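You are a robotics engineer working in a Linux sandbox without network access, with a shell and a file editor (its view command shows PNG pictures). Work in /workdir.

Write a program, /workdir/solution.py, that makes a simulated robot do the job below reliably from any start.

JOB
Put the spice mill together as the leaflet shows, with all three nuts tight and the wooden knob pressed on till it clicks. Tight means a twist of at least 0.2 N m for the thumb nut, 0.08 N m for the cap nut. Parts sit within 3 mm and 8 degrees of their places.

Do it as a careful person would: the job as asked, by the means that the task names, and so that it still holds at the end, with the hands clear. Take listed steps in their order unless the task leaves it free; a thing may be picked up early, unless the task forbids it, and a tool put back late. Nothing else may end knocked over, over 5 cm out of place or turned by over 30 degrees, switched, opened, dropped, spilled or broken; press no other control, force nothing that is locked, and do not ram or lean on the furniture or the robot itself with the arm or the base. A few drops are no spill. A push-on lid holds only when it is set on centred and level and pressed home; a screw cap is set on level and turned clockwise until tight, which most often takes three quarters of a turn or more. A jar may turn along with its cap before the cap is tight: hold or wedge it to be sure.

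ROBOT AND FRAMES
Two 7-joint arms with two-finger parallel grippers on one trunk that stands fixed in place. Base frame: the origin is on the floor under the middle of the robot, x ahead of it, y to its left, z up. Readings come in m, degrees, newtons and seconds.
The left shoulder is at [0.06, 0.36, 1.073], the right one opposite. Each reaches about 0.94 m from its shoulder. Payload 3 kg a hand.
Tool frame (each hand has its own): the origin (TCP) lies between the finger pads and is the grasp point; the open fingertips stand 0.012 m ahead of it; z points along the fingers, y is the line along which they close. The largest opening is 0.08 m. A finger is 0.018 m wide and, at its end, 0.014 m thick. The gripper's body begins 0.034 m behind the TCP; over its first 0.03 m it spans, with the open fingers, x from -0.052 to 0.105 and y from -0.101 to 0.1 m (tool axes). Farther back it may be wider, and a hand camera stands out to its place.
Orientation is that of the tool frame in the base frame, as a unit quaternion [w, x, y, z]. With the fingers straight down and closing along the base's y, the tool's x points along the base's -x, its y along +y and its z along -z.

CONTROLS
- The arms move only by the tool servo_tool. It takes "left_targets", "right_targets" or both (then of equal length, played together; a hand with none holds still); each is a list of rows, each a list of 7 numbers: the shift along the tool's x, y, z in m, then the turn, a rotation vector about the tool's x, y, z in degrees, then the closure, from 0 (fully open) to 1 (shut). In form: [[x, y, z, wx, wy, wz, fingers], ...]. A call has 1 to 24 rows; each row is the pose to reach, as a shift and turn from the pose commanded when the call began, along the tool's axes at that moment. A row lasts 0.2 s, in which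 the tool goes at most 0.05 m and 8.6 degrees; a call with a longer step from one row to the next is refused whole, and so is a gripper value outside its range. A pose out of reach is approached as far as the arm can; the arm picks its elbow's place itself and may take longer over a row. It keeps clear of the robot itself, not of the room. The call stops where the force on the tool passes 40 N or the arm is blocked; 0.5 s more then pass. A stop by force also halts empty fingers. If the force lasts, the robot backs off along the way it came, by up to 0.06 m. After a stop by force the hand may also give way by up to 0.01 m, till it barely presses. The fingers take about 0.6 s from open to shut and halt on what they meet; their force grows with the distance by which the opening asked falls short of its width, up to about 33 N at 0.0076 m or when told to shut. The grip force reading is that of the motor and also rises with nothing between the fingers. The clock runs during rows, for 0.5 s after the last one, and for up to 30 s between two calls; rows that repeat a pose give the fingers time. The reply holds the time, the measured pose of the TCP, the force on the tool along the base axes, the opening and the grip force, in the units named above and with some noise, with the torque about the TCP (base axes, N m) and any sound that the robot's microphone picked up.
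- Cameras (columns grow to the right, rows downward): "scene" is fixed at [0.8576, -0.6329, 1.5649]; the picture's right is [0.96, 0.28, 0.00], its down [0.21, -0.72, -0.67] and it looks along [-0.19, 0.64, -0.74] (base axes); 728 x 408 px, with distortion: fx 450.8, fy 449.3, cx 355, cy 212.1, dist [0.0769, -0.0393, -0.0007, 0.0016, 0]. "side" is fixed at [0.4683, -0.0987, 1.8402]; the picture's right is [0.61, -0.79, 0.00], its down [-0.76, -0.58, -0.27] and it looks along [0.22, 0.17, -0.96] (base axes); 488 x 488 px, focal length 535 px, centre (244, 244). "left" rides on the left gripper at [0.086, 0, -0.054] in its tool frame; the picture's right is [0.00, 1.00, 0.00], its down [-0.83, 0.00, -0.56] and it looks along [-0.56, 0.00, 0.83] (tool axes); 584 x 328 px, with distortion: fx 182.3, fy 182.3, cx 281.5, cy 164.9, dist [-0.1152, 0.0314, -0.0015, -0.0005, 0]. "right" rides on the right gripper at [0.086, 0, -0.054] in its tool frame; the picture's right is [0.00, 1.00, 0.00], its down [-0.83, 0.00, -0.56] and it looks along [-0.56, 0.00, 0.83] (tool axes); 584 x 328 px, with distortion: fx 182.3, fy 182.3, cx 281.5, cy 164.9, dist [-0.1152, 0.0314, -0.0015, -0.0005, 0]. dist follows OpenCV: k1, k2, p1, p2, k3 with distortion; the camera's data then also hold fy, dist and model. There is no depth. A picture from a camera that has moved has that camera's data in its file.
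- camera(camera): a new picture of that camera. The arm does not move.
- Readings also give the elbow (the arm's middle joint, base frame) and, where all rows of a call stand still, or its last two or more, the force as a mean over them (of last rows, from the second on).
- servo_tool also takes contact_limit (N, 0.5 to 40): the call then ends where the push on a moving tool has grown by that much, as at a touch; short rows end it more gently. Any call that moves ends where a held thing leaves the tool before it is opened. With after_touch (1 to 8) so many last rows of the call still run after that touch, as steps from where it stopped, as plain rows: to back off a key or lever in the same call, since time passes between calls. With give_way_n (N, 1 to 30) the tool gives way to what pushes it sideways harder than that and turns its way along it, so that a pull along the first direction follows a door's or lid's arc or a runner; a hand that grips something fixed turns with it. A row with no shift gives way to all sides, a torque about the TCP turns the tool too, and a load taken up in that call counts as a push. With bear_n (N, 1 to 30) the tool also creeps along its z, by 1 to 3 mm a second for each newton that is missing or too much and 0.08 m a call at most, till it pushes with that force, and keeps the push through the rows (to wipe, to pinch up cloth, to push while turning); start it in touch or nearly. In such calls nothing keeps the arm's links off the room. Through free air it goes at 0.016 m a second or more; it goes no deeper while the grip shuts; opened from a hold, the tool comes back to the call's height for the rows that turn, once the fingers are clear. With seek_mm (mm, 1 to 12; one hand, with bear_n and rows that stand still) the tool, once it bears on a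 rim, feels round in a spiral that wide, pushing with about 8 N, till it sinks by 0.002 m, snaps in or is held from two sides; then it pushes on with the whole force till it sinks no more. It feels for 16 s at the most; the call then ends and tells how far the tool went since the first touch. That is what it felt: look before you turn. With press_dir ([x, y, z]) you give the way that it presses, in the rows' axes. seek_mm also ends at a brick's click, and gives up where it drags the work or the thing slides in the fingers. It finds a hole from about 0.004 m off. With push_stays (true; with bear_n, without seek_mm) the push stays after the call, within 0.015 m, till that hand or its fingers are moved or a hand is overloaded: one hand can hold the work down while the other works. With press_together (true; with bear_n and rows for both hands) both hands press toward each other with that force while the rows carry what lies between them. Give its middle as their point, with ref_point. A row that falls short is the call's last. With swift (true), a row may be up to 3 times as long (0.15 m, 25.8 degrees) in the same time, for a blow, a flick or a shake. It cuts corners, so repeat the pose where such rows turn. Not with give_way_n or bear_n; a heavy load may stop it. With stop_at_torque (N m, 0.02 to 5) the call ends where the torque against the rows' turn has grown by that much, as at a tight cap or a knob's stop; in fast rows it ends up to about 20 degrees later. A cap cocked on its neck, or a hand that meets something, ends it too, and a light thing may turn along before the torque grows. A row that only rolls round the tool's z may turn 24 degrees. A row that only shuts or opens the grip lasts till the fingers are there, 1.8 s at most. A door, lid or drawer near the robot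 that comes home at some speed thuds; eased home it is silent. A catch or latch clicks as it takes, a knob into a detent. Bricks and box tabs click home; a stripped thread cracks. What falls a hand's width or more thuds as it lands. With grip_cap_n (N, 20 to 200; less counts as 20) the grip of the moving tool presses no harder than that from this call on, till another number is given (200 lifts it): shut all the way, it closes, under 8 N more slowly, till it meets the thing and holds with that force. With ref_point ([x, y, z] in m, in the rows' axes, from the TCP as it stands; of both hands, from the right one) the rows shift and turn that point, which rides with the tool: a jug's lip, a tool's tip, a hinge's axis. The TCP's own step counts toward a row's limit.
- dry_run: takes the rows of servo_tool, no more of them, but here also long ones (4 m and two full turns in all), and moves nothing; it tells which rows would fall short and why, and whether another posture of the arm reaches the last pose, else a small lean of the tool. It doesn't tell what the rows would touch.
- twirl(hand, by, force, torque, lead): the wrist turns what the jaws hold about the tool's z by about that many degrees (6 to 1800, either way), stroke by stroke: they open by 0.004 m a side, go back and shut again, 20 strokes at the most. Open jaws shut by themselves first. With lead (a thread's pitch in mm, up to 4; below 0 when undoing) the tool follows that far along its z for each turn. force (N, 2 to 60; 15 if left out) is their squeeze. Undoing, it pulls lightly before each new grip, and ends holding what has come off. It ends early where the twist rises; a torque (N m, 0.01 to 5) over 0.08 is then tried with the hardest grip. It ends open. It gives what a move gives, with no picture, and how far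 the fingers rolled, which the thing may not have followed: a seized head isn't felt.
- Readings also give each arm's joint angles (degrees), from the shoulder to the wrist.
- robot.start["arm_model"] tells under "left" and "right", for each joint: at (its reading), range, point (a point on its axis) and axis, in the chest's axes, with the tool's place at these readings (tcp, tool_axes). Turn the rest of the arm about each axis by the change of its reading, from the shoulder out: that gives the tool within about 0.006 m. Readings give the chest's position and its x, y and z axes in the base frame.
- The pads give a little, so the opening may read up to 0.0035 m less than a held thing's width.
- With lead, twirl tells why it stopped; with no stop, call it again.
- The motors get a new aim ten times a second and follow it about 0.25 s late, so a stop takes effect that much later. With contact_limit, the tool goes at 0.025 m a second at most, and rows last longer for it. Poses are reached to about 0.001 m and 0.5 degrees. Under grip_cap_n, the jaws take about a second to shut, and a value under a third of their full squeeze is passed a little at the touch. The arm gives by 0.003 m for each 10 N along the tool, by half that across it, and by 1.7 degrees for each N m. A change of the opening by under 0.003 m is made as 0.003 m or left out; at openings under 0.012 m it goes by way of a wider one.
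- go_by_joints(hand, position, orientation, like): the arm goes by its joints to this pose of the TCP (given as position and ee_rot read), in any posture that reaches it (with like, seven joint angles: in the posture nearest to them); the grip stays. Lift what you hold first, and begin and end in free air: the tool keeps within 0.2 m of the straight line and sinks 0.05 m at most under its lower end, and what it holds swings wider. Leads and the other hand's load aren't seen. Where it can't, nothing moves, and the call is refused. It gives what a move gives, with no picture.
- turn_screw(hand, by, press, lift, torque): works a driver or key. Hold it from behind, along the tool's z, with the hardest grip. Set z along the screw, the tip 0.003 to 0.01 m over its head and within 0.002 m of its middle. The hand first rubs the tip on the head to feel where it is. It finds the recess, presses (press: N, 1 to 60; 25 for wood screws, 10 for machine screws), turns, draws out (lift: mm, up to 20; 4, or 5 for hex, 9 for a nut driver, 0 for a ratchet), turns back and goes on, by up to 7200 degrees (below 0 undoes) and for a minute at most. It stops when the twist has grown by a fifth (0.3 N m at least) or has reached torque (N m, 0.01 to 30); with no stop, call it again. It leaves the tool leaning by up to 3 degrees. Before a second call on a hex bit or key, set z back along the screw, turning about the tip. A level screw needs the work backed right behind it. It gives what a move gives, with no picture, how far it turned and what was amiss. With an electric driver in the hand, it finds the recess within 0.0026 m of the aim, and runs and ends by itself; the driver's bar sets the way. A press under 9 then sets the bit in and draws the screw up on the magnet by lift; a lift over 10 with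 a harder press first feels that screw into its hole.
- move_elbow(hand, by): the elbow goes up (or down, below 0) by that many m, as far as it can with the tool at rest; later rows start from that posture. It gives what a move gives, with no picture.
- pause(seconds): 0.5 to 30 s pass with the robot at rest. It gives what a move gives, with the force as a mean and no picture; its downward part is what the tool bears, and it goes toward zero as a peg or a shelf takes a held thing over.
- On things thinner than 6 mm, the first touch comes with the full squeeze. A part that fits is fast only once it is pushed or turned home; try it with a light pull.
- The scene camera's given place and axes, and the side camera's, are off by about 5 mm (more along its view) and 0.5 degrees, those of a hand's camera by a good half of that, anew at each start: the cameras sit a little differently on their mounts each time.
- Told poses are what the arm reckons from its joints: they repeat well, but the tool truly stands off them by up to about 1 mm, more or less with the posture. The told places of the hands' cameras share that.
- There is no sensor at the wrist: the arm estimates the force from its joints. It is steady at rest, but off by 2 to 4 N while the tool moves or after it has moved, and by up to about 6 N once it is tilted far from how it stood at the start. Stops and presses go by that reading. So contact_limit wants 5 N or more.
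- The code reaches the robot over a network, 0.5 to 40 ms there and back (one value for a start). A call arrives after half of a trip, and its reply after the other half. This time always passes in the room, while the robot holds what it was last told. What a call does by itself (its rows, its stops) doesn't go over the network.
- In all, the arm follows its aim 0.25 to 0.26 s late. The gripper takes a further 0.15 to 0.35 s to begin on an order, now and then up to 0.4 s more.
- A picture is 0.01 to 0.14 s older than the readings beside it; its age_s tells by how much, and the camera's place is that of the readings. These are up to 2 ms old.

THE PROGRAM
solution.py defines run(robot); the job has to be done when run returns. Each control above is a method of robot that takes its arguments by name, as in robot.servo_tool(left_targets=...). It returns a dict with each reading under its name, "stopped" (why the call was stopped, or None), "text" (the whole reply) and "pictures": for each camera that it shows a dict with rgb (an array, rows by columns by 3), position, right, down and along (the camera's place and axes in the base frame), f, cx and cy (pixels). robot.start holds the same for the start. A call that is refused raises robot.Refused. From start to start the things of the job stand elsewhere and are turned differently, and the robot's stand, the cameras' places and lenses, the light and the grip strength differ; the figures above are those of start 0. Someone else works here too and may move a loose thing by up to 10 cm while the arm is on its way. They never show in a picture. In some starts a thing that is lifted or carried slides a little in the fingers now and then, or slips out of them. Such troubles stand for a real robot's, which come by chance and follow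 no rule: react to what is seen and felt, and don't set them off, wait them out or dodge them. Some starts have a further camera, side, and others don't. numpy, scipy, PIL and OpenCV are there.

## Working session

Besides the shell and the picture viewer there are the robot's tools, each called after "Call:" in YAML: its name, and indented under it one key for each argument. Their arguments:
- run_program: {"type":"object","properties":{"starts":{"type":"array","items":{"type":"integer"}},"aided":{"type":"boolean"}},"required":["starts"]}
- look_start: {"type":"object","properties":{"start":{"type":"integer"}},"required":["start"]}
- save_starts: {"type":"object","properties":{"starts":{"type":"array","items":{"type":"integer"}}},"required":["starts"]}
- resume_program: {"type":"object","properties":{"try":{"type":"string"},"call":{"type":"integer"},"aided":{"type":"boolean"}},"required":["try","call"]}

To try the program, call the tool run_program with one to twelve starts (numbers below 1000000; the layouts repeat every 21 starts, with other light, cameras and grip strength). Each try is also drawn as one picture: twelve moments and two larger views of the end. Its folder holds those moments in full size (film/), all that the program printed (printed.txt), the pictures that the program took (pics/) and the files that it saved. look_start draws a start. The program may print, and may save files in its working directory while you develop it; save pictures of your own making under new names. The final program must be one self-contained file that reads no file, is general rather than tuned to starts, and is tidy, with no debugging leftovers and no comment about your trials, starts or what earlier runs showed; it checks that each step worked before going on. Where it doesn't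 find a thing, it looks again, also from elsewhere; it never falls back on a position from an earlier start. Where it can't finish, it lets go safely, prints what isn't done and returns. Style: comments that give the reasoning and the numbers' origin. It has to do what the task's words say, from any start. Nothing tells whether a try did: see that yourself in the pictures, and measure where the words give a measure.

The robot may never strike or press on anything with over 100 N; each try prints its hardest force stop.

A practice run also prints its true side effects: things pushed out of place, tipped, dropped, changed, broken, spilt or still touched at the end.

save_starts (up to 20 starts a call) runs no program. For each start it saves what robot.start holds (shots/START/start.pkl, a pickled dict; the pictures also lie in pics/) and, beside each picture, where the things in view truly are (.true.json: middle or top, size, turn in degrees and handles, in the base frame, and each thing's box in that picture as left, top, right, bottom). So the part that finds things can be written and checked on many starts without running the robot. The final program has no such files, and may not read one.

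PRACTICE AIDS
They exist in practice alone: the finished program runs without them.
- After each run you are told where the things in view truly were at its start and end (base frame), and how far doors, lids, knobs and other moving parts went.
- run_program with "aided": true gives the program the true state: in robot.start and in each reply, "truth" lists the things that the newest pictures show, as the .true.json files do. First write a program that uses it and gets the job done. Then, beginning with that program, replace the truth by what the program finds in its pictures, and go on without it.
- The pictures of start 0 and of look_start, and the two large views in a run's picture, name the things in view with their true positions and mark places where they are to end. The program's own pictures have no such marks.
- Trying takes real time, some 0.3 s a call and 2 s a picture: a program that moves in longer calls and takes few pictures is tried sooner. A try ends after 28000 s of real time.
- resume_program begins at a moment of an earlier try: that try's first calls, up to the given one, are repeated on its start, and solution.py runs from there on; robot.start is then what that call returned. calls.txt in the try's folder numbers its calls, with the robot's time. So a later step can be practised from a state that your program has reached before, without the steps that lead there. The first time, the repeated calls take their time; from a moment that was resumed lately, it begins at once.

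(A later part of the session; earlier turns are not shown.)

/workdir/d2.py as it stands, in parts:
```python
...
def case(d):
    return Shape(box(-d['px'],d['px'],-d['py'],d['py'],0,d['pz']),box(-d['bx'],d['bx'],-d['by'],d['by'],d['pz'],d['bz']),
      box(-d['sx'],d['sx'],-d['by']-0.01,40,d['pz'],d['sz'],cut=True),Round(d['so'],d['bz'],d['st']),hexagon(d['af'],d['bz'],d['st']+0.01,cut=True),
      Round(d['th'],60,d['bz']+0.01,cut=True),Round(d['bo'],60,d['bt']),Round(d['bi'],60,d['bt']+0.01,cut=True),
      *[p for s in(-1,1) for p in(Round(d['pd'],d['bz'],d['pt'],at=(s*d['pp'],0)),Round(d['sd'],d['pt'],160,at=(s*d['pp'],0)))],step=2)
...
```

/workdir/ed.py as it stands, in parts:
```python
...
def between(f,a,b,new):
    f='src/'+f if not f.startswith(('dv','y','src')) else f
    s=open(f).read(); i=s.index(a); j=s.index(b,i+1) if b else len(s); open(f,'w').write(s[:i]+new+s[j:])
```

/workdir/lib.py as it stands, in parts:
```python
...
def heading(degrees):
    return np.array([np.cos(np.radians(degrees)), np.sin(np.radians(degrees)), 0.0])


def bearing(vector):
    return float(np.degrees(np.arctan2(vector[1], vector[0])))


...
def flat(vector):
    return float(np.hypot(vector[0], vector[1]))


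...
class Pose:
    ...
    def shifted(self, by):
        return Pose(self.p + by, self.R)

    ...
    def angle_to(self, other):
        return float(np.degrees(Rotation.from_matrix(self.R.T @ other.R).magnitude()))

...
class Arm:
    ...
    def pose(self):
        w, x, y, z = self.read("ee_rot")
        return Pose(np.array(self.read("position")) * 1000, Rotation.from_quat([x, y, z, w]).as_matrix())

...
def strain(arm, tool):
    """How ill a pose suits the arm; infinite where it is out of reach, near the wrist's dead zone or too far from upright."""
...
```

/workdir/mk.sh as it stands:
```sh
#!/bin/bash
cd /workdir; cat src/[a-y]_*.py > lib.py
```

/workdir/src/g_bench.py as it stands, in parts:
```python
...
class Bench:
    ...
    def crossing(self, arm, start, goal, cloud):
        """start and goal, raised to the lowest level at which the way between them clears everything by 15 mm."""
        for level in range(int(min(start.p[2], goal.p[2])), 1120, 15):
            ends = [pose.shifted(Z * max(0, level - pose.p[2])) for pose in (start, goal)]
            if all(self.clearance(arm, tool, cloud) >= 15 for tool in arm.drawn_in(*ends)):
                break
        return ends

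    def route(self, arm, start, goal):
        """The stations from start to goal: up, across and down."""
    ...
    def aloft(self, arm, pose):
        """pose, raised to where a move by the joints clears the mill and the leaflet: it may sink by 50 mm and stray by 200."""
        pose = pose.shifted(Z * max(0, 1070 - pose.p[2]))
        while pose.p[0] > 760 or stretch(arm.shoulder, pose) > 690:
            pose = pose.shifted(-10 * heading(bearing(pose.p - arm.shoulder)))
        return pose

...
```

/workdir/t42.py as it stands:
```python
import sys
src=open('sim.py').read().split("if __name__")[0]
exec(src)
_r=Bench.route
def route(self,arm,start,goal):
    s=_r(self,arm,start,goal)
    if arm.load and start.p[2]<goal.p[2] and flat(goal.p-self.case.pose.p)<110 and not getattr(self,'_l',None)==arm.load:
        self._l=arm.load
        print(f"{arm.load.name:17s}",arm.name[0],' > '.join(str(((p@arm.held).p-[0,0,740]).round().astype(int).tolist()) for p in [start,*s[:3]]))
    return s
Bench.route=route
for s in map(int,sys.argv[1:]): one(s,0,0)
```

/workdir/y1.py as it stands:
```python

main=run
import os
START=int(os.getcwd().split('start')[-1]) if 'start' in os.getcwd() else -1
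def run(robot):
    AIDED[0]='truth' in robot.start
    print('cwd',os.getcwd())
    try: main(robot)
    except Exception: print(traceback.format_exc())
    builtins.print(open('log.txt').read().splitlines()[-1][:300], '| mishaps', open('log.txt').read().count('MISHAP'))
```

```bash
cd /workdir && sed -i 's/        print(f/        _p(f/; s/: one(s,0,0)/: _p(one(s,0,0))/' t42.py && python3 t42.py 12 19
```

```text
shaft             l [807, 235, 32] > [807, 235, 62] > [758, 286, 62] > [758, 286, 197]
cone              r [630, 129, 25] > [630, 129, 235] > [758, 96, 235] > [758, 96, 216]
ring              l [688, 324, 25] > [688, 324, 130] > [702, 278, 130] > [702, 278, 235]
hopper            l [837, 358, 25] > [837, 358, 69] > [758, 286, 69] > [758, 286, 234]
bridge            l [780, -94, 25] > [780, -94, 54] > [758, -94, 54] > [758, -94, 234]
bush              r [705, -125, 25] > [705, -125, 55] > [713, -88, 55] > [713, -88, 235]
thumb nut         r [716, -226, 25] > [716, -226, 55] > [734, -92, 55] > [734, -92, 235]
second thumb nut  r [798, -294, 25] > [798, -294, 100] > [758, -94, 100] > [758, -94, 205]
spacer            l [707, -38, 25] > [707, -38, 235] > [758, 96, 235] > [758, 96, 216]
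crank             l [605, -2, 25] > [605, -2, 234] > [758, 96, 234] > [758, 96, 216]
cap nut           r [782, -239, 25] > [782, -239, 130] > [758, -94, 130] > [758, -94, 235]
knob              r [627, -163, 25] > [627, -163, 55] > [672, -74, 55] > [672, -74, 235]
12/0 ok 58s (cone>(630,130) y-117) (bridge>(780,-95) y-175) (bush>(705,-125) y-45)
shaft             l [830, 222, 32] > [830, 222, 61] > [755, 281, 61] > [755, 281, 196]
cone              l [793, 286, 25] > [793, 286, 55] > [755, 281, 55] > [755, 281, 235]
ring              l [691, 317, 25] > [691, 317, 55] > [703, 274, 55] > [703, 274, 235]
hopper            l [938, 329, 25] > [938, 329, 69] > [755, 281, 69] > [755, 281, 234]
bridge            l [675, -260, 25] > [675, -260, 69] > [712, -94, 69] > [712, -94, 234]
bush              l [731, -53, 25] > [731, -53, 235] > [755, 91, 235] > [755, 91, 216]
thumb nut         r [713, -108, 25] > [713, -108, 220] > [730, 135, 220] > [730, 135, 184]
second thumb nut  r [765, -266, 25] > [765, -266, 54] > [755, -99, 54] > [755, -99, 204]
spacer            r [762, -181, 25] > [762, -181, 70] > [755, -99, 70] > [755, -99, 235]
crank             l [639, -54, 25] > [639, -54, 234] > [755, 91, 234] > [755, 91, 216]
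cap nut           r [780, -317, 25] > [780, -317, 159] > [755, -99, 159] > [755, -99, 234]
knob              l [591, -236, 25] > [591, -236, 55] > [670, -79, 55] > [670, -79, 235]
19/0 ok 32s (way case left 56 c1/1) (draw 36) (bridge>(675,-260) y-58)
```

```bash
cd /workdir && cat > e_.py <<'EOF'
from ed import *
between('g_bench.py','    def route(','    def aloft(','''    def route(self, arm, start, goal):
        """The stations from start to goal: up, across and down."""
        cloud, stations, mill = self.cloud(arm.load), [start], self.case.pose
        if arm.load and start.p[2] < goal.p[2] and flat(goal.p - mill.p) < 110 < flat(start.p - mill.p):
            # What falls from over the mill's height bounces far. So a load goes up only at the mill's side or before it,
            # where the hands could get at it again. The palm clears the case from 190 mm off its axis.
            x, y, _ = (start @ arm.held).p - mill.p
            sides = [start.shifted(out * heading(bearing([min(x, 0), y])) - [x, y, 0]) for out in (190, 230, 270) if x > 20 or out + 20 < np.hypot(x, y)]
            legs = [self.crossing(arm, start, side, cloud) for side in sides if strain(arm, side) < np.inf]
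            stations += min(legs, key=lambda leg: leg[1].p[2] + flat(leg[1].p - mill.p) / 2, default=[])
        stations += [*self.crossing(arm, stations[-1], goal, cloud), goal]
        return [pose for before, pose in zip(stations, stations[1:]) if np.linalg.norm(pose.p - before.p) + pose.angle_to(before) > 0.5]

''')
EOF
python3 e_.py && ./mk.sh && python3 t42.py 12 | cut -c1-120
```

```text
shaft             l [807, 235, 32] > [807, 235, 62] > [758, 286, 62] > [758, 286, 197]
cone              r [630, 129, 25] > [630, 129, 235] > [758, 96, 235] > [758, 96, 216]
ring              l [688, 324, 25] > [688, 324, 130] > [702, 278, 130] > [702, 278, 235]
hopper            l [837, 358, 25] > [837, 358, 69] > [758, 286, 69] > [758, 286, 234]
bridge            l [780, -94, 25] > [780, -94, 54] > [758, -94, 54] > [758, -94, 234]
bush              r [705, -125, 25] > [705, -125, 55] > [713, -88, 55] > [713, -88, 235]
thumb nut         r [716, -226, 25] > [716, -226, 55] > [734, -92, 55] > [734, -92, 235]
second thumb nut  r [798, -294, 25] > [798, -294, 55] > [758, -134, 55] > [758, -134, 205]
spacer            l [707, -38, 25] > [707, -38, 235] > [758, 96, 235] > [758, 96, 216]
crank             l [605, -2, 25] > [605, -2, 234] > [758, 96, 234] > [758, 96, 216]
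cap nut           r [782, -239, 25] > [782, -239, 55] > [758, -134, 55] > [758, -134, 235]
knob              r [627, -163, 25] > [627, -163, 55] > [672, -74, 55] > [672, -74, 235]
12/0 ok 63s (cone>(630,130) y-117) (bridge>(780,-95) y-175) (bush>(705,-125) y-45)
```

```bash
cd /workdir && cat src/f_find.py; for s in 160 163 165 167; do echo == $s; grep -h -A1 "^MISHAP" runs/041_start$s/log.txt | cut -c1-170 | grep -v "^setback\|^--"; done
```

```text
def ramp(values, zero, one):
    return np.clip((values - zero) / (one - zero), 0, 1)


def hued(centre, width, least, most=2.0):
    return lambda hue, saturation, _: (np.exp(-0.5 * (wrap(hue - centre) / width) ** 2) * ramp(saturation, least - 0.15, least)
                                       * ramp(saturation, most + 0.2, most))


def rod(_, saturation, light):
    """Polished steel up to 11 pixels wide is as pale as the table, but has streaks lighter and darker than both its sides."""
    grey, disc = np.log(light + 0.1), cv2.getStructuringElement(cv2.MORPH_ELLIPSE, (11, 11))
    streaks = cv2.morphologyEx(grey, cv2.MORPH_CLOSE, disc) - cv2.morphologyEx(grey, cv2.MORPH_OPEN, disc)
    return ramp(streaks, 0.1, 0.35) * ramp(saturation, 0.3, 0.18)


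# How much a pixel's hue, saturation and brightness look like each material. Glints on metal are paler and yellower.
MATERIALS = {"dark wood": hued(21, 6, 0.35), "pale wood": hued(34, 5, 0.28, 0.52), "red": hued(2, 8, 0.4), "blue": hued(220, 15, 0.3),
             "brass": lambda *tones: np.maximum(hued(40, 5, 0.55)(*tones), hued(57, 7, 0.25)(*tones)),
             "bronze": lambda *tones: np.maximum(hued(22, 5, 0.4)(*tones), hued(32, 5, 0.3)(*tones) * ramp(tones[2], 0.8, 1)),
             "iron": lambda _, saturation, light: ramp(saturation, 0.3, 0.18) * ramp(light, 0.65, 0.45),
             "steel": lambda _, saturation, light: ramp(saturation, 0.25, 0.14) * ramp(abs(light - 1), 0.1, 0.3) * ramp(light, 0.15, 0.35),
             "rod": rod, "table": lambda _, saturation, light: ramp(saturation, 0.25, 0.12) * ramp(light, 0.55, 0.85)}
# The table top as far as the arms get, in cells of 2 mm.
CELL = 2.0
CELLS = np.stack(np.meshgrid(np.arange(558, 1040, CELL), np.arange(-370, 512, CELL), [TABLE], indexing="ij"), -1)[:, :, 0]


def cells_of(points):
    return tuple(np.clip(np.rint((points[..., i] - CELLS[0, 0, i]) / CELL).astype(int), 0, CELLS.shape[i] - 1) for i in (0, 1))


def stencil(points):
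    """A filter that is 1 in all over the footprint of points, and one that is so over a band round it."""
    half = int(np.hypot(*points[:, :2].T).max() / CELL) + 6
    inside = np.zeros((2 * half + 1,) * 2, np.uint8)
    inside[tuple(np.rint(points[:, :2].T / CELL).astype(int) + half)] = 1
    inside = cv2.morphologyEx(inside, cv2.MORPH_CLOSE, np.ones((3, 3), np.uint8))
    filled = np.uint8(binary_fill_holes(inside))
    band = grown(filled, 4) - grown(filled, 1)
    return np.float32(inside / inside.sum()), np.float32(band / band.sum())


class Search:
    """Looks for one part in several views, among the pixels that the (shape, pose) pairs in hiding leave open."""

    def __init__(self, views, part, hiding):
        self.views, self.part, self.hiding = views, part, hiding
        # The shaft may lie across things, and shows well on wood and brass.
        self.masked = [(shape, pose) for shape, pose in hiding if part.shape is not SHAFT or shape not in (HOLDER, DRAWER, HOPPER)]
        self.layers = [np.float32(np.dstack([MATERIALS[part.material](*view.tones), 1 - MATERIALS["table"](*view.tones), np.ones(view.rgb.shape[:2])])
                                  * view.uncovered(self.masked)[..., None]) for view in views]

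    @cached_property
    def vacant(self):
        """The cells that no known thing stands on, or leans over as the leaflet does."""
        taken = np.zeros(CELLS.shape[:2], np.uint8)
        for shape, pose in self.masked:
            for corners in shape.corners:
                cells = np.rint((pose(corners) - CELLS[0, 0])[:, 1::-1] / CELL).astype(np.int32)
                cv2.fillConvexPoly(taken, cv2.convexHull(cells), 1)
        if self.part.shape is SHAFT:  # the table's edges look like rods
            taken[:12] = taken[-12:] = taken[:, :12] = taken[:, -12:] = 1
        return taken == 0

    def swept(self, level):
        """The part's colour, and all that isn't table, laid onto a plane over the table.
        What truly lies in that plane falls onto itself from every view."""
        points, total = cv2.resize(CELLS, None, fx=0.25, fy=0.25, interpolation=cv2.INTER_AREA) + Z * level, 0
        for view, layers in zip(self.views, self.layers):
            pixels, weight = (cv2.resize(np.float32(coarse), CELLS.shape[1::-1]) for coarse in (view.project(points), view.worth(points)))
            total = total + cv2.remap(layers, pixels, None, cv2.INTER_LINEAR) * weight[..., None]
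        return (total[..., i] / (total[..., 2] + 0.05) for i in (0, 1))

    def guesses(self, rest, near):
        """Poses at the three best places for the footprint of the part at rest, each with the yaws that fit there."""
        skin = rest(self.part.shape.skin)
        colour, clutter = self.swept(np.percentile(skin[:, 2], 70))
        yaws = np.arange(0, self.part.period if rest.lean < 1 or rest.lean > 179 else 360, 10 if np.ptp(skin) > 60 else 15)
        scores = np.array([cv2.filter2D(colour, -1, inside) - 0.4 * cv2.filter2D(colour + clutter, -1, band)
                           for inside, band in (stencil(skin @ turn(Z, yaw).T) for yaw in yaws)])
        best = scores.max(0) * (self.vacant | (self.part.shape is CASE)) * (1 if near is None else np.hypot(*(CELLS - near)[..., :2].T).T < 50)
        peaks = np.argwhere((best == maximum_filter(best, 13)) & (best > max(0.03, 0.6 * best.max())))
        for i, j in sorted(peaks, key=lambda peak: -best[tuple(peak)])[:3]:
            window = np.s_[max(i - 5, 0):i + 6, max(j - 5, 0):j + 6]
            for yaw, score in zip(yaws, scores):
                if score[window].max() > (0.5 if self.part.shape is RING and rest.lean < 1 else 0.85) * best[i, j]:
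                    yield Pose.upright(CELLS[window].reshape(-1, 3)[score[window].argmax()], yaw) @ rest

    def judge(self, pose, propped=False):
        """Fit the edges from a guess; returns the merit, from 0 to 1, and the pose. Edges and colour count alike.
        A propped part's height and slope are fitted too. That costs a little merit, and to sink into a neighbour more."""
        shape = self.part.shape
        middle, skin = pose(shape.middle), pose(shape.skin[::7])
        hiding = [(other, place) for other, place in self.hiding if flat(place.p - middle) < 200]
        worth = [view.shows(skin, hiding).mean() * view.worth(middle) for view in self.views]
        chosen = [i for i in np.argsort(worth)[-3:] if worth[i] > 0.3 * max(worth)]
        views, spins = [self.views[i] for i in chosen], self.part.period > 10 or 1 < pose.lean < 179
        # Steel is the colour of a shadow, which draws the guess aside.
        pose, quality = fit(views, shape, pose, on_top(8 if self.part.material == "steel" else 4) + [("spin", Z, 8, middle)] * spins, hiding)
        if propped:
            along = pose.R[:, np.argmax(shape.high - shape.low)]
            side = unit(np.cross(Z, along))
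            pose, quality = fit(views, shape, pose, [("slide", along, 8), ("slide", side, 0), ("spin", Z, 0, middle),
                                                     ("slide", Z, 5), ("spin", side, 4, middle)], hiding)
        if self.part.astray:
            skin = pose(shape.skin)
            sunk = -min(0, skin[:, 2].min() - TABLE, *(other.depth(place.inverse()(skin)).min() for other, place in hiding))
            quality -= 0.06 * propped + max(sunk - 2, 0) / 20
        inside, outside = np.zeros(3), np.zeros(3)
        for i in chosen:
            mask = self.views[i].silhouette(shape, pose)
            inside += self.layers[i][mask > 0].sum(0)
            outside += self.layers[i][grown(mask, 4) > grown(mask, 1)].sum(0)
        return (quality + inside[0] / (inside[2] + 1) - outside[0] / (outside[2] + 1)) / 2, pose

    def ranked(self, rests, near=None):
        """The merits and poses of all guesses, best first."""
        def judged(guesses):
            return sorted(((*self.judge(pose, propped), propped) for pose, propped in guesses), key=lambda guess: -guess[0])

        found = judged((pose, rest in self.part.props) for rest in rests for pose in self.guesses(rest, near))
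        if self.part.shape is SHAFT and near is not None:  # its long edges fit anywhere along it, and either way round
            for _, pose, propped in found[:2]:
                along = pose.R[:, 2] * [1, 1, propped]
                ways = pose, pose.turned(unit(np.cross(Z, along)) if propped else Z, 180, pose([0, 0, 65]))
                found += judged((way.shifted(along * by), propped) for way in ways for by in range(-21, 22, 7))
        return sorted((guess[:2] for guess in found), key=lambda guess: -guess[0])

    def best(self, rests, near=None):
        return next(iter(self.ranked(rests, near)), (0, None))


def find_leaflet(views, hiding):
    """The leaflet's pose, or None: on its plane, and on no other, the print from all views falls together."""
    greys = [np.log(view.rgb.mean(2) + 10) for view in views]
    details = [(cv2.GaussianBlur(grey, (0, 0), 1.5) - cv2.GaussianBlur(grey, (0, 0), 6)) * view.uncovered(hiding) for view, grey in zip(views, greys)]

    def laid(pose, step, top):
        board = pose(np.stack(np.meshgrid(np.arange(-500, 501, step), [0], np.arange(25, top, 5.0)), -1)[0])
        return np.array([cv2.remap(detail, np.float32(view.project(board)), None, cv2.INTER_LINEAR) for view, detail in zip(views, details)])

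    def agreement(pose):
        seen = laid(pose, 5, 130)
        return (seen.sum(0) ** 2).sum() / (seen ** 2).sum()

    def standing(x, yaw):
        return Pose([x, 0, TABLE], turn(Z, yaw) @ turn(X, -LEAFLET_LEAN))

    x, yaw = max(itertools.product(range(860, 1050, 6), range(-110, -69, 3)), key=lambda option: agreement(standing(*option)))
    pose = max((standing(x + dx, yaw + by) for dx in range(-4, 5, 2) for by in (-1.5, 0, 1.5)), key=agreement)
    # Its two lowest rows of four drawings, 100 mm apart, tell where its middle is. A part beside it shows in one row at most.
    seen = laid(pose, 2, 180)
    rows = np.array_split(np.maximum(seen.sum(0) ** 2 - (seen ** 2).sum(0), 0), 2, axis=1)
    drawn = np.minimum(*(row.mean(1) for row in rows)) ** 0.25
    middle = np.convolve(drawn, 1 - np.cos(np.arange(201) * np.pi / 25), "same").argmax()
    return pose @ Pose(X * (2 * middle - 500)) if agreement(pose) > 2 else None
== 160
MISHAP Mishap('the cone is not where it was') ['t=219 p=[815.2 329.2 808.9] F=[ 1.8 -0.3  0.5] Mz=0.05 w=41.3 g=0.0  ']
== 163
MISHAP Mishap('the drawer is not where it was') ['t=126 p=[674.7 269.6 817.5] F=[-3.9  0.3 -1.4] Mz=-0.12 w=75.4 g=0.1  ']
== 165
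MISHAP Mishap('the cone is not where it was') ['t=248 p=[797.  357.3 808.7] F=[ 1.   0.2 -0.7] Mz=0.01 w=41.2 g=0.0  ']
MISHAP Mishap('the fingers did not get down to the hopper') ['t=386 p=[896.9 379.7 799.6] F=[ 0.  -1.1 -0.7] Mz=0.19 w=19.7 g=0.1  the force on the tool changed by as muc
MISHAP Mishap('the left arm was held up on its way, or lost its load') ['t=1161 p=[597.7 -44.7 847.5] F=[-0.8 -0.5 -2.4] Mz=0.02 w=0.0 g=25.5  the held thing left the too
    truth crank [590.9 -41.8 740. ] tilt 0 | in case [ 152.8 -176.5    0. ] 29
== 167
MISHAP Mishap('the drawer is not where it was') ['t=95 p=[606.3 243.4 817.4] F=[ 0.5 -1.4 -0.2] Mz=-0.11 w=75.1 g=0.0  ']
```

```bash
cd /workdir && cp -r src src_041 && ./mk.sh && cat lib.py dv.py y1.py > solution.py && python3 -c "import solution"
```

```text
(no output)
```

Call:
run_program:
  starts: [168,169,170,171,172,173,174,175,176,159,162,166]
  aided: true

```text
start 168: the program ran to its end; ended at 1455 s after 720 calls; force stops 0; side effects: none; picture: runs/042_start168/film.png
truly, at the start (base frame, m): mill case middle [0.765, 0.087, 0.82], turned -102.0 degrees; spice drawer middle [0.656, 0.23, 0.761], turned -90.0 degrees; mill shaft middle [0.779, 0.236, 0.813], turned -80.0 degrees; cone burr middle [0.688, 0.297, 0.752], turned -55.0 degrees; ring burr middle [0.688, 0.372, 0.75], turned -98.0 degrees; brass hopper middle [0.918, 0.339, 0.761], turned -116.0 degrees; iron bridge middle [0.839, -0.101, 0.745], turned -103.0 degrees; bronze bush middle [0.666, -0.091, 0.75], turned -62.0 degrees; spacer ring middle [0.76, -0.121, 0.746], turned -114.0 degrees; crank arm middle [0.63, -0.004, 0.753], turned -90.0 degrees; thumb nut middle [0.715, -0.176, 0.748], turned -83.0 degrees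; thumb nut middle [0.772, -0.304, 0.748], turned -67.0 degrees; cap nut middle [0.745, -0.24, 0.751], turned -75.0 degrees; wooden knob middle [0.597, -0.163, 0.757], turned -93.0 degrees; shaft holder middle [0.779, 0.236, 0.753], turned -80.0 degrees
truly, at the end (base frame, m): mill case middle [0.765, 0.087, 0.82], turned -102.0 degrees; spice drawer middle [0.742, 0.092, 0.775], turned -102.0 degrees; mill shaft middle [0.765, 0.086, 0.866], turned -104.0 degrees; cone burr middle [0.765, 0.086, 0.836], turned -105.0 degrees; ring burr middle [0.765, 0.087, 0.834], turned -162.0 degrees; brass hopper middle [0.766, 0.087, 0.858], turned -127.0 degrees; iron bridge middle [0.765, 0.086, 0.885], turned -102.0 degrees; bronze bush middle [0.765, 0.086, 0.89], turned -54.0 degrees; spacer ring middle [0.765, 0.086, 0.906], turned -54.0 degrees; crank arm middle [0.756, 0.045, 0.924], turned -103.0 degrees; thumb nut middle [0.754, 0.038, 0.897], turned -91.0 degrees; thumb nut middle [0.775, 0.135, 0.897], turned -70.0 degrees; cap nut middle [0.765, 0.086, 0.933], turned 4.0 degrees; wooden knob middle [0.747, 0.002, 0.936], turned -75.0 degrees; shaft holder middle [0.779, 0.236, 0.753], turned -80.0 degrees; star knob middle [0.67, 0.695, 0.751], turned -90.0 degrees
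the spice mill is put together | mishaps 1

start 169: the program ran to its end; ended at 1453 s after 720 calls; force stops 0; side effects: none; picture: runs/042_start169/film.png
truly, at the start (base frame, m): mill case middle [0.764, 0.073, 0.82], turned -93.0 degrees; spice drawer middle [0.676, 0.277, 0.761], turned -107.0 degrees; mill shaft middle [0.868, 0.247, 0.813], turned -111.0 degrees; cone burr middle [0.784, 0.292, 0.752], turned -77.0 degrees; ring burr middle [0.694, 0.388, 0.75], turned -95.0 degrees; brass hopper middle [0.914, 0.366, 0.761], turned -108.0 degrees; iron bridge middle [0.817, -0.124, 0.745], turned -89.0 degrees; bronze bush middle [0.714, -0.088, 0.75], turned -99.0 degrees; spacer ring middle [0.764, -0.091, 0.746], turned -94.0 degrees; crank arm middle [0.635, 0.02, 0.753], turned -79.0 degrees; thumb nut middle [0.72, -0.203, 0.748], turned -61.0 degrees; thumb nut middle [0.871, -0.332, 0.748], turned -69.0 degrees; cap nut middle [0.794, -0.272, 0.751], turned -79.0 degrees; wooden knob middle [0.783, -0.222, 0.757], turned -109.0 degrees
truly, at the end (base frame, m): mill case middle [0.764, 0.073, 0.82], turned -93.0 degrees; spice drawer middle [0.74, 0.075, 0.775], turned -93.0 degrees; mill shaft middle [0.764, 0.075, 0.866], turned -92.0 degrees; cone burr middle [0.764, 0.074, 0.836], turned -93.0 degrees; ring burr middle [0.764, 0.074, 0.834], turned -153.0 degrees; brass hopper middle [0.764, 0.073, 0.858], turned -130.0 degrees; iron bridge middle [0.764, 0.074, 0.885], turned -93.0 degrees; bronze bush middle [0.764, 0.075, 0.89], turned -107.0 degrees; spacer ring middle [0.764, 0.075, 0.906], turned -131.0 degrees; crank arm middle [0.762, 0.034, 0.924], turned -92.0 degrees; thumb nut middle [0.761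, 0.023, 0.897], turned -72.0 degrees; thumb nut middle [0.767, 0.123, 0.897], turned -70.0 degrees; cap nut middle [0.763, 0.076, 0.933], turned 10.0 degrees; wooden knob middle [0.76, -0.01, 0.938], turned -91.0 degrees; star knob middle [0.67, 0.695, 0.751], turned -90.0 degrees
the spice mill is put together | mishaps 0

start 170: the program ran to its end; ended at 1571 s after 819 calls; force stops 0; side effects: none; picture: runs/042_start170/film.png
truly, at the start (base frame, m): mill case middle [0.784, 0.086, 0.82], turned -116.0 degrees; spice drawer middle [0.65, 0.25, 0.761], turned -97.0 degrees; mill shaft middle [0.797, 0.249, 0.813], turned -100.0 degrees; cone burr middle [0.765, 0.325, 0.752], turned -93.0 degrees; ring burr middle [0.611, 0.336, 0.75], turned -82.0 degrees; brass hopper middle [0.85, 0.395, 0.761], turned -74.0 degrees; iron bridge middle [0.836, -0.162, 0.745], turned -103.0 degrees; bronze bush middle [0.816, -0.058, 0.75], turned -84.0 degrees; spacer ring middle [0.675, -0.166, 0.746], turned -114.0 degrees; crank arm middle [0.604, -0.069, 0.753], turned -61.0 degrees; thumb nut middle [0.711, -0.24, 0.748], turned -96.0 degrees; thumb nut middle [0.738, -0.306, 0.748], turned -114.0 degrees; cap nut middle [0.905, -0.232, 0.751], turned -96.0 degrees; wooden knob middle [0.616, -0.157, 0.757], turned -61.0 degrees; shaft holder middle [0.797, 0.249, 0.753], turned -100.0 degrees
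truly, at the end (base frame, m): mill case middle [0.784, 0.085, 0.82], turned -115.0 degrees; spice drawer middle [0.762, 0.095, 0.775], turned -115.0 degrees; mill shaft middle [0.784, 0.085, 0.866], turned -177.0 degrees; cone burr middle [0.784, 0.085, 0.836], turned 178.0 degrees; ring burr middle [0.784, 0.085, 0.834], turned -177.0 degrees; brass hopper middle [0.784, 0.085, 0.858], turned -98.0 degrees; iron bridge middle [0.784, 0.085, 0.885], turned -115.0 degrees; bronze bush middle [0.784, 0.085, 0.89], turned -101.0 degrees; spacer ring middle [0.784, 0.085, 0.906], turned -111.0 degrees; crank arm middle [0.765, 0.047, 0.924], turned -117.0 degrees; thumb nut middle [0.762, 0.04, 0.897], turned -102.0 degrees; thumb nut middle [0.805, 0.13, 0.897], turned -73.0 degrees; cap nut middle [0.785, 0.085, 0.933], turned -133.0 degrees; wooden knob middle [0.746, 0.009, 0.937], turned -44.0 degrees; shaft holder middle [0.797, 0.249, 0.753], turned -100.0 degrees; star knob middle [0.67, 0.695, 0.751], turned -90.0 degrees
the spice mill is put together | mishaps 2

start 171: the program ran to its end; ended at 1930 s after 1088 calls; force stops 0; side effects: none; picture: runs/042_start171/film.png
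truly, at the start (base frame, m): mill case middle [0.743, 0.07, 0.82], turned -105.0 degrees; spice drawer middle [0.69, 0.24, 0.761], turned -88.0 degrees; mill shaft middle [0.858, 0.214, 0.813], turned -84.0 degrees; cone burr middle [0.739, 0.315, 0.752], turned -69.0 degrees; ring burr middle [0.621, 0.35, 0.75], turned -125.0 degrees; brass hopper middle [0.844, 0.392, 0.761], turned -109.0 degrees; iron bridge middle [0.881, -0.144, 0.745], turned -89.0 degrees; bronze bush middle [0.831, -0.064, 0.75], turned -103.0 degrees; spacer ring middle [0.782, -0.083, 0.746], turned -78.0 degrees; crank arm middle [0.684, -0.118, 0.753], turned -74.0 degrees; thumb nut middle [0.799, -0.246, 0.748], turned -104.0 degrees; thumb nut middle [0.741, -0.211, 0.748], turned -112.0 degrees; cap nut middle [0.783, -0.297, 0.751], turned -72.0 degrees; wooden knob middle [0.606, -0.109, 0.757], turned -52.0 degrees; shaft holder middle [0.858, 0.214, 0.753], turned -84.0 degrees
truly, at the end (base frame, m): mill case middle [0.743, 0.07, 0.82], turned -105.0 degrees; spice drawer middle [0.72, 0.076, 0.775], turned -105.0 degrees; mill shaft middle [0.743, 0.07, 0.866], turned -105.0 degrees; cone burr middle [0.743, 0.071, 0.836], turned -163.0 degrees; ring burr middle [0.742, 0.07, 0.834], turned 135.0 degrees; brass hopper middle [0.742, 0.07, 0.858], turned -134.0 degrees; iron bridge middle [0.743, 0.07, 0.885], turned -105.0 degrees; bronze bush middle [0.742, 0.07, 0.89], turned -91.0 degrees; spacer ring middle [0.742, 0.07, 0.906], turned -121.0 degrees; crank arm middle [0.732, 0.03, 0.924], turned -105.0 degrees; thumb nut middle [0.755, 0.119, 0.897], turned -98.0 degrees; thumb nut middle [0.73, 0.022, 0.897], turned 77.0 degrees; cap nut middle [0.743, 0.07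, 0.933], turned -55.0 degrees; wooden knob middle [0.721, -0.013, 0.937], turned -47.0 degrees; star knob middle [0.67, 0.695, 0.751], turned -90.0 degrees
the spice mill is put together | mishaps 2

start 172: the program ran to its end; ended at 1612 s after 796 calls; force stops 0; side effects: none; picture: runs/042_start172/film.png
truly, at the start (base frame, m): mill case middle [0.781, 0.046, 0.82], turned -77.0 degrees; spice drawer middle [0.625, 0.243, 0.761], turned -98.0 degrees; mill shaft middle [0.783, 0.222, 0.813], turned -73.0 degrees; cone burr middle [0.743, 0.308, 0.752], turned -103.0 degrees; ring burr middle [0.636, 0.344, 0.75], turned -124.0 degrees; brass hopper middle [0.904, 0.304, 0.761], turned -94.0 degrees; iron bridge middle [0.837, -0.152, 0.745], turned -76.0 degrees; bronze bush middle [0.756, -0.101, 0.75], turned -107.0 degrees; spacer ring middle [0.761, -0.155, 0.746], turned -105.0 degrees; crank arm middle [0.661, -0.038, 0.753], turned -79.0 degrees; thumb nut middle [0.777, -0.223, 0.748], turned -108.0 degrees; thumb nut middle [0.813, -0.312, 0.748], turned -85.0 degrees; cap nut middle [0.899, -0.299, 0.751], turned -82.0 degrees; wooden knob middle [0.714, -0.3, 0.757], turned -122.0 degrees; shaft holder middle [0.783, 0.222, 0.753], turned -73.0 degrees; mill leaflet middle [1.011, 0.023, 0.873], turned -92.0 degrees
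truly, at the end (base frame, m): mill case middle [0.758, 0.049, 0.82], turned -78.0 degrees; spice drawer middle [0.735, 0.044, 0.775], turned -78.0 degrees; mill shaft middle [0.758, 0.05, 0.866], turned -80.0 degrees; cone burr middle [0.758, 0.049, 0.836], turned -138.0 degrees; ring burr middle [0.758, 0.049, 0.834], turned 162.0 degrees; brass hopper middle [0.759, 0.05, 0.858], turned -113.0 degrees; iron bridge middle [0.758, 0.049, 0.885], turned 102.0 degrees; bronze bush middle [0.758, 0.05, 0.89], turned -123.0 degrees; spacer ring middle [0.758, 0.051, 0.906], turned -71.0 degrees; crank arm middle [0.765, 0.009, 0.924], turned -80.0 degrees; thumb nut middle [0.768, 0.0, 0.897], turned -104.0 degrees; thumb nut middle [0.748, 0.098, 0.897], turned -119.0 degrees; cap nut middle [0.758, 0.051, 0.933], turned -29.0 degrees; wooden knob middle [0.773, -0.033, 0.937], turned -107.0 degrees; shaft holder middle [0.783, 0.223, 0.753], turned -73.0 degrees; star knob middle [0.67, 0.695, 0.751], turned -90.0 degrees
the spice mill is put together | mishaps 1

start 173: the program ran to its end; ended at 1808 s after 942 calls; force stops 0; side effects: none; picture: runs/042_start173/film.png
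truly, at the start (base frame, m): mill case middle [0.753, 0.057, 0.82], turned -62.0 degrees; spice drawer middle [0.71, 0.221, 0.761], turned -78.0 degrees; mill shaft middle [0.82, 0.206, 0.813], turned -84.0 degrees; cone burr middle [0.786, 0.339, 0.752], turned -98.0 degrees; ring burr middle [0.687, 0.362, 0.75], turned -66.0 degrees; brass hopper middle [0.923, 0.3, 0.761], turned -82.0 degrees; iron bridge middle [0.824, -0.135, 0.745], turned -97.0 degrees; bronze bush middle [0.698, -0.092, 0.75], turned -70.0 degrees; spacer ring middle [0.761, -0.154, 0.746], turned -90.0 degrees; crank arm middle [0.593, -0.068, 0.753], turned -84.0 degrees; thumb nut middle [0.725, -0.216, 0.748], turned -115.0 degrees; thumb nut middle [0.779, -0.279, 0.748], turned -67.0 degrees; cap nut middle [0.727, -0.298, 0.751], turned -105.0 degrees; wooden knob middle [0.661, -0.181, 0.757], turned -62.0 degrees
truly, at the end (base frame, m): mill case middle [0.748, 0.058, 0.82], turned -62.0 degrees; spice drawer middle [0.727, 0.047, 0.775], turned -62.0 degrees; mill shaft middle [0.748, 0.059, 0.866], turned -122.0 degrees; cone burr middle [0.748, 0.059, 0.836], turned -123.0 degrees; ring burr middle [0.748, 0.058, 0.834], turned -122.0 degrees; brass hopper middle [0.748, 0.058, 0.858], turned -62.0 degrees; iron bridge middle [0.748, 0.058, 0.885], turned -62.0 degrees; bronze bush middle [0.748, 0.059, 0.89], turned -36.0 degrees; spacer ring middle [0.748, 0.058, 0.906], turned -65.0 degrees; crank arm middle [0.768, 0.022, 0.924], turned -62.0 degrees; thumb nut middle [0.771, 0.014, 0.897], turned -126.0 degrees; thumb nut middle [0.724, 0.103, 0.897], turned -117.0 degrees; cap nut middle [0.748, 0.059, 0.933], turned -85.0 degrees; wooden knob middle [0.788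, -0.017, 0.937], turned -66.0 degrees; star knob middle [0.67, 0.695, 0.751], turned -90.0 degrees
the spice mill is put together | mishaps 2

start 174: the program ran to its end; ended at 1482 s after 709 calls; force stops 0; side effects: none; picture: runs/042_start174/film.png
truly, at the start (base frame, m): mill case middle [0.777, 0.089, 0.82], turned -90.0 degrees; spice drawer middle [0.662, 0.221, 0.761], turned -85.0 degrees; mill shaft middle [0.776, 0.228, 0.813], turned -83.0 degrees; cone burr middle [0.758, 0.311, 0.752], turned -67.0 degrees; ring burr middle [0.709, 0.404, 0.75], turned -92.0 degrees; brass hopper middle [0.9, 0.318, 0.761], turned -89.0 degrees; iron bridge middle [0.857, -0.1, 0.745], turned -103.0 degrees; bronze bush middle [0.786, -0.108, 0.75], turned -94.0 degrees; spacer ring middle [0.731, -0.034, 0.746], turned -121.0 degrees; crank arm middle [0.708, -0.131, 0.753], turned -101.0 degrees; thumb nut middle [0.792, -0.202, 0.748], turned -110.0 degrees; thumb nut middle [0.857, -0.308, 0.748], turned -66.0 degrees; cap nut middle [0.717, -0.232, 0.751], turned -94.0 degrees; wooden knob middle [0.779, -0.283, 0.757], turned -108.0 degrees; shaft holder middle [0.776, 0.228, 0.753], turned -83.0 degrees
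truly, at the end (base frame, m): mill case middle [0.777, 0.088, 0.82], turned -90.0 degrees; spice drawer middle [0.753, 0.088, 0.775], turned -90.0 degrees; mill shaft middle [0.777, 0.088, 0.866], turned -153.0 degrees; cone burr middle [0.777, 0.089, 0.836], turned -93.0 degrees; ring burr middle [0.776, 0.088, 0.834], turned -150.0 degrees; brass hopper middle [0.777, 0.088, 0.858], turned -97.0 degrees; iron bridge middle [0.777, 0.089, 0.885], turned -90.0 degrees; bronze bush middle [0.778, 0.088, 0.89], turned -76.0 degrees; spacer ring middle [0.778, 0.088, 0.906], turned -136.0 degrees; crank arm middle [0.776, 0.046, 0.924], turned -93.0 degrees; thumb nut middle [0.777, 0.038, 0.897], turned -114.0 degrees; thumb nut middle [0.777, 0.138, 0.897], turned -24.0 degrees; cap nut middle [0.778, 0.088, 0.933], turned -53.0 degrees; wooden knob middle [0.774, 0.002, 0.937], turned -81.0 degrees; shaft holder middle [0.776, 0.228, 0.753], turned -83.0 degrees; star knob middle [0.67, 0.695, 0.751], turned -90.0 degrees
the spice mill is put together | mishaps 0

start 175: the program ran to its end; ended at 1513 s after 732 calls; force stops 0; side effects: none; picture: runs/042_start175/film.png
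truly, at the start (base frame, m): mill case middle [0.804, 0.091, 0.82], turned -88.0 degrees; spice drawer middle [0.648, 0.158, 0.761], turned -100.0 degrees; mill shaft middle [0.811, 0.232, 0.813], turned -64.0 degrees; cone burr middle [0.741, 0.319, 0.752], turned -102.0 degrees; ring burr middle [0.689, 0.374, 0.75], turned -90.0 degrees; brass hopper middle [0.841, 0.363, 0.761], turned -89.0 degrees; iron bridge middle [0.848, -0.106, 0.745], turned -94.0 degrees; bronze bush middle [0.784, -0.06, 0.75], turned -78.0 degrees; spacer ring middle [0.686, -0.107, 0.746], turned -117.0 degrees; crank arm middle [0.622, -0.004, 0.753], turned -70.0 degrees; thumb nut middle [0.789, -0.205, 0.748], turned -108.0 degrees; thumb nut middle [0.825, -0.329, 0.748], turned -62.0 degrees; cap nut middle [0.777, -0.273, 0.751], turned -110.0 degrees; wooden knob middle [0.677, -0.219, 0.757], turned -120.0 degrees; shaft holder middle [0.811, 0.232, 0.753], turned -64.0 degrees
truly, at the end (base frame, m): mill case middle [0.789, 0.096, 0.82], turned -92.0 degrees; spice drawer middle [0.765, 0.098, 0.775], turned -92.0 degrees; mill shaft middle [0.789, 0.096, 0.866], turned -34.0 degrees; cone burr middle [0.789, 0.096, 0.836], turned -153.0 degrees; ring burr middle [0.789, 0.096, 0.834], turned -152.0 degrees; brass hopper middle [0.789, 0.095, 0.858], turned -109.0 degrees; iron bridge middle [0.789, 0.097, 0.885], turned 88.0 degrees; bronze bush middle [0.789, 0.096, 0.89], turned -107.0 degrees; spacer ring middle [0.789, 0.096, 0.906], turned -84.0 degrees; crank arm middle [0.787, 0.054, 0.924], turned -93.0 degrees; thumb nut middle [0.787, 0.046, 0.897], turned -101.0 degrees; thumb nut middle [0.79, 0.146, 0.897], turned -66.0 degrees; cap nut middle [0.789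, 0.096, 0.933], turned -60.0 degrees; wooden knob middle [0.785, 0.011, 0.937], turned -92.0 degrees; star knob middle [0.67, 0.695, 0.751], turned -90.0 degrees; shaft holder middle [0.811, 0.232, 0.753], turned -64.0 degrees
the spice mill is put together | mishaps 0

start 176: the program ran to its end; ended at 1507 s after 773 calls; force stops 0; side effects: none; picture: runs/042_start176/film.png
truly, at the start (base frame, m): mill case middle [0.751, 0.073, 0.82], turned -98.0 degrees; spice drawer middle [0.623, 0.218, 0.761], turned -96.0 degrees; mill shaft middle [0.792, 0.242, 0.813], turned -67.0 degrees; cone burr middle [0.772, 0.356, 0.752], turned -71.0 degrees; ring burr middle [0.653, 0.362, 0.75], turned -61.0 degrees; brass hopper middle [0.88, 0.366, 0.761], turned -111.0 degrees; iron bridge middle [0.822, -0.152, 0.745], turned -78.0 degrees; bronze bush middle [0.641, 0.056, 0.75], turned -74.0 degrees; spacer ring middle [0.74, -0.092, 0.746], turned -68.0 degrees; crank arm middle [0.612, -0.132, 0.753], turned -123.0 degrees; thumb nut middle [0.737, -0.208, 0.748], turned -69.0 degrees; thumb nut middle [0.702, -0.287, 0.748], turned -73.0 degrees; cap nut middle [0.799, -0.249, 0.751], turned -88.0 degrees; wooden knob middle [0.665, -0.215, 0.757], turned -103.0 degrees; shaft holder middle [0.792, 0.242, 0.753], turned -67.0 degrees
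truly, at the end (base frame, m): mill case middle [0.751, 0.073, 0.82], turned -97.0 degrees; spice drawer middle [0.727, 0.075, 0.775], turned -97.0 degrees; mill shaft middle [0.75, 0.073, 0.866], turned -98.0 degrees; cone burr middle [0.751, 0.073, 0.836], turned -98.0 degrees; ring burr middle [0.75, 0.074, 0.834], turned -157.0 degrees; brass hopper middle [0.75, 0.073, 0.858], turned -136.0 degrees; iron bridge middle [0.75, 0.073, 0.885], turned -98.0 degrees; bronze bush middle [0.75, 0.073, 0.89], turned -82.0 degrees; spacer ring middle [0.751, 0.074, 0.906], turned -68.0 degrees; crank arm middle [0.745, 0.033, 0.924], turned -97.0 degrees; thumb nut middle [0.744, 0.023, 0.897], turned -41.0 degrees; thumb nut middle [0.757, 0.123, 0.897], turned -85.0 degrees; cap nut middle [0.75, 0.074, 0.933], turned -55.0 degrees; wooden knob middle [0.739, -0.011, 0.937], turned -91.0 degrees; shaft holder middle [0.792, 0.241, 0.753], turned -67.0 degrees; star knob middle [0.67, 0.695, 0.751], turned -90.0 degrees
the spice mill is put together | mishaps 1

start 159: the program ran to its end; ended at 2202 s after 1234 calls; force stops 0; side effects: none; picture: runs/042_start159/film.png
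truly, at the start (base frame, m): mill case middle [0.758, 0.096, 0.82], turned -81.0 degrees; spice drawer middle [0.68, 0.249, 0.761], turned -93.0 degrees; mill shaft middle [0.807, 0.235, 0.813], turned -112.0 degrees; cone burr middle [0.754, 0.332, 0.752], turned -117.0 degrees; ring burr middle [0.688, 0.324, 0.75], turned -88.0 degrees; brass hopper middle [0.837, 0.358, 0.761], turned -87.0 degrees; iron bridge middle [0.829, -0.134, 0.745], turned -96.0 degrees; bronze bush middle [0.874, -0.036, 0.75], turned -125.0 degrees; spacer ring middle [0.707, -0.038, 0.746], turned -114.0 degrees; crank arm middle [0.613, -0.043, 0.753], turned -80.0 degrees; thumb nut middle [0.716, -0.226, 0.748], turned -71.0 degrees; thumb nut middle [0.798, -0.294, 0.748], turned -125.0 degrees; cap nut middle [0.782, -0.239, 0.751], turned -59.0 degrees; wooden knob middle [0.627, -0.163, 0.757], turned -73.0 degrees
truly, at the end (base frame, m): mill case middle [0.757, 0.096, 0.82], turned -81.0 degrees; spice drawer middle [0.734, 0.091, 0.775], turned -81.0 degrees; mill shaft middle [0.757, 0.096, 0.866], turned -81.0 degrees; cone burr middle [0.757, 0.096, 0.836], turned 97.0 degrees; brass hopper middle [0.757, 0.095, 0.858], turned -97.0 degrees; iron bridge middle [0.757, 0.095, 0.885], turned -81.0 degrees; spacer ring middle [0.757, 0.096, 0.906], turned -76.0 degrees; crank arm middle [0.763, 0.055, 0.924], turned -81.0 degrees; thumb nut middle [0.749, 0.145, 0.897], turned -65.0 degrees; thumb nut middle [0.765, 0.046, 0.897], turned -133.0 degrees; cap nut middle [0.757, 0.096, 0.933], turned 32.0 degrees; wooden knob middle [0.77, 0.012, 0.937], turned -67.0 degrees; star knob middle [0.67, 0.695, 0.751], turned -90.0 degrees; shaft holder middle [0.807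, 0.235, 0.753], turned -112.0 degrees
the spice mill is put together | mishaps 5

start 162: the program ran to its end; ended at 1540 s after 723 calls; force stops 0; side effects: none; picture: runs/042_start162/film.png
truly, at the start (base frame, m): mill case middle [0.779, 0.08, 0.82], turned -55.0 degrees; spice drawer middle [0.62, 0.243, 0.761], turned -86.0 degrees; mill shaft middle [0.841, 0.246, 0.813], turned -104.0 degrees; cone burr middle [0.751, 0.344, 0.752], turned -90.0 degrees; ring burr middle [0.682, 0.351, 0.75], turned -86.0 degrees; brass hopper middle [0.924, 0.368, 0.761], turned -78.0 degrees; iron bridge middle [0.817, -0.114, 0.745], turned -96.0 degrees; bronze bush middle [0.763, -0.107, 0.75], turned -67.0 degrees; spacer ring middle [0.682, -0.069, 0.746], turned -56.0 degrees; crank arm middle [0.585, -0.013, 0.753], turned -86.0 degrees; thumb nut middle [0.751, -0.245, 0.748], turned -104.0 degrees; thumb nut middle [0.751, -0.331, 0.748], turned -93.0 degrees; cap nut middle [0.802, -0.219, 0.751], turned -55.0 degrees; wooden knob middle [0.601, -0.118, 0.757], turned -97.0 degrees
truly, at the end (base frame, m): mill case middle [0.757, 0.089, 0.82], turned -56.0 degrees; spice drawer middle [0.738, 0.077, 0.775], turned -56.0 degrees; mill shaft middle [0.757, 0.09, 0.866], turned -56.0 degrees; cone burr middle [0.758, 0.09, 0.836], turned -57.0 degrees; ring burr middle [0.757, 0.089, 0.834], turned -116.0 degrees; brass hopper middle [0.756, 0.089, 0.858], turned -87.0 degrees; iron bridge middle [0.757, 0.089, 0.885], turned -56.0 degrees; bronze bush middle [0.758, 0.089, 0.89], turned -41.0 degrees; spacer ring middle [0.757, 0.09, 0.906], turned -24.0 degrees; crank arm middle [0.781, 0.055, 0.924], turned -56.0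 degrees; thumb nut middle [0.785, 0.048, 0.897], turned -72.0 degrees; thumb nut middle [0.729, 0.131, 0.897], turned -93.0 degrees; cap nut middle [0.758, 0.09, 0.933], turned 40.0 degrees; wooden knob middle [0.805, 0.019, 0.937], turned -74.0 degrees; star knob middle [0.67, 0.695, 0.751], turned -90.0 degrees; shaft holder middle [0.841, 0.247, 0.753], turned -104.0 degrees
the spice mill is put together | mishaps 0

start 166: the program ran to its end; ended at 1612 s after 801 calls; force stops 0; side effects: none; picture: runs/042_start166/film.png
truly, at the start (base frame, m): mill case middle [0.793, 0.077, 0.82], turned -60.0 degrees; spice drawer middle [0.705, 0.232, 0.761], turned -89.0 degrees; mill shaft middle [0.83, 0.222, 0.813], turned -88.0 degrees; cone burr middle [0.793, 0.285, 0.752], turned -82.0 degrees; ring burr middle [0.691, 0.317, 0.75], turned -123.0 degrees; brass hopper middle [0.939, 0.329, 0.761], turned -64.0 degrees; iron bridge middle [0.83, -0.116, 0.745], turned -97.0 degrees; bronze bush middle [0.732, -0.053, 0.75], turned -96.0 degrees; spacer ring middle [0.762, -0.181, 0.746], turned -89.0 degrees; crank arm middle [0.643, -0.096, 0.753], turned -84.0 degrees; thumb nut middle [0.713, -0.108, 0.748], turned -84.0 degrees; thumb nut middle [0.765, -0.266, 0.748], turned -62.0 degrees; cap nut middle [0.78, -0.317, 0.751], turned -113.0 degrees; wooden knob middle [0.591, -0.236, 0.757], turned -66.0 degrees; shaft holder middle [0.83, 0.222, 0.753], turned -88.0 degrees
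truly, at the end (base frame, m): mill case middle [0.758, 0.089, 0.82], turned -61.0 degrees; spice drawer middle [0.738, 0.076, 0.775], turned -61.0 degrees; mill shaft middle [0.758, 0.089, 0.866], turned -121.0 degrees; cone burr middle [0.758, 0.089, 0.836], turned -3.0 degrees; ring burr middle [0.758, 0.088, 0.834], turned -121.0 degrees; brass hopper middle [0.758, 0.089, 0.858], turned -67.0 degrees; iron bridge middle [0.758, 0.089, 0.885], turned -60.0 degrees; bronze bush middle [0.759, 0.088, 0.89], turned -73.0 degrees; spacer ring middle [0.759, 0.088, 0.906], turned -43.0 degrees; crank arm middle [0.778, 0.052, 0.924], turned -62.0 degrees; thumb nut middle [0.734, 0.132, 0.897], turned -66.0 degrees; thumb nut middle [0.783, 0.045, 0.897], turned -9.0 degrees; cap nut middle [0.759, 0.089, 0.933], turned -83.0 degrees; wooden knob middle [0.799, 0.014, 0.937], turned -73.0 degrees; star knob middle [0.67, 0.695, 0.751], turned -90.0 degrees
the spice mill is put together | mishaps 1
```

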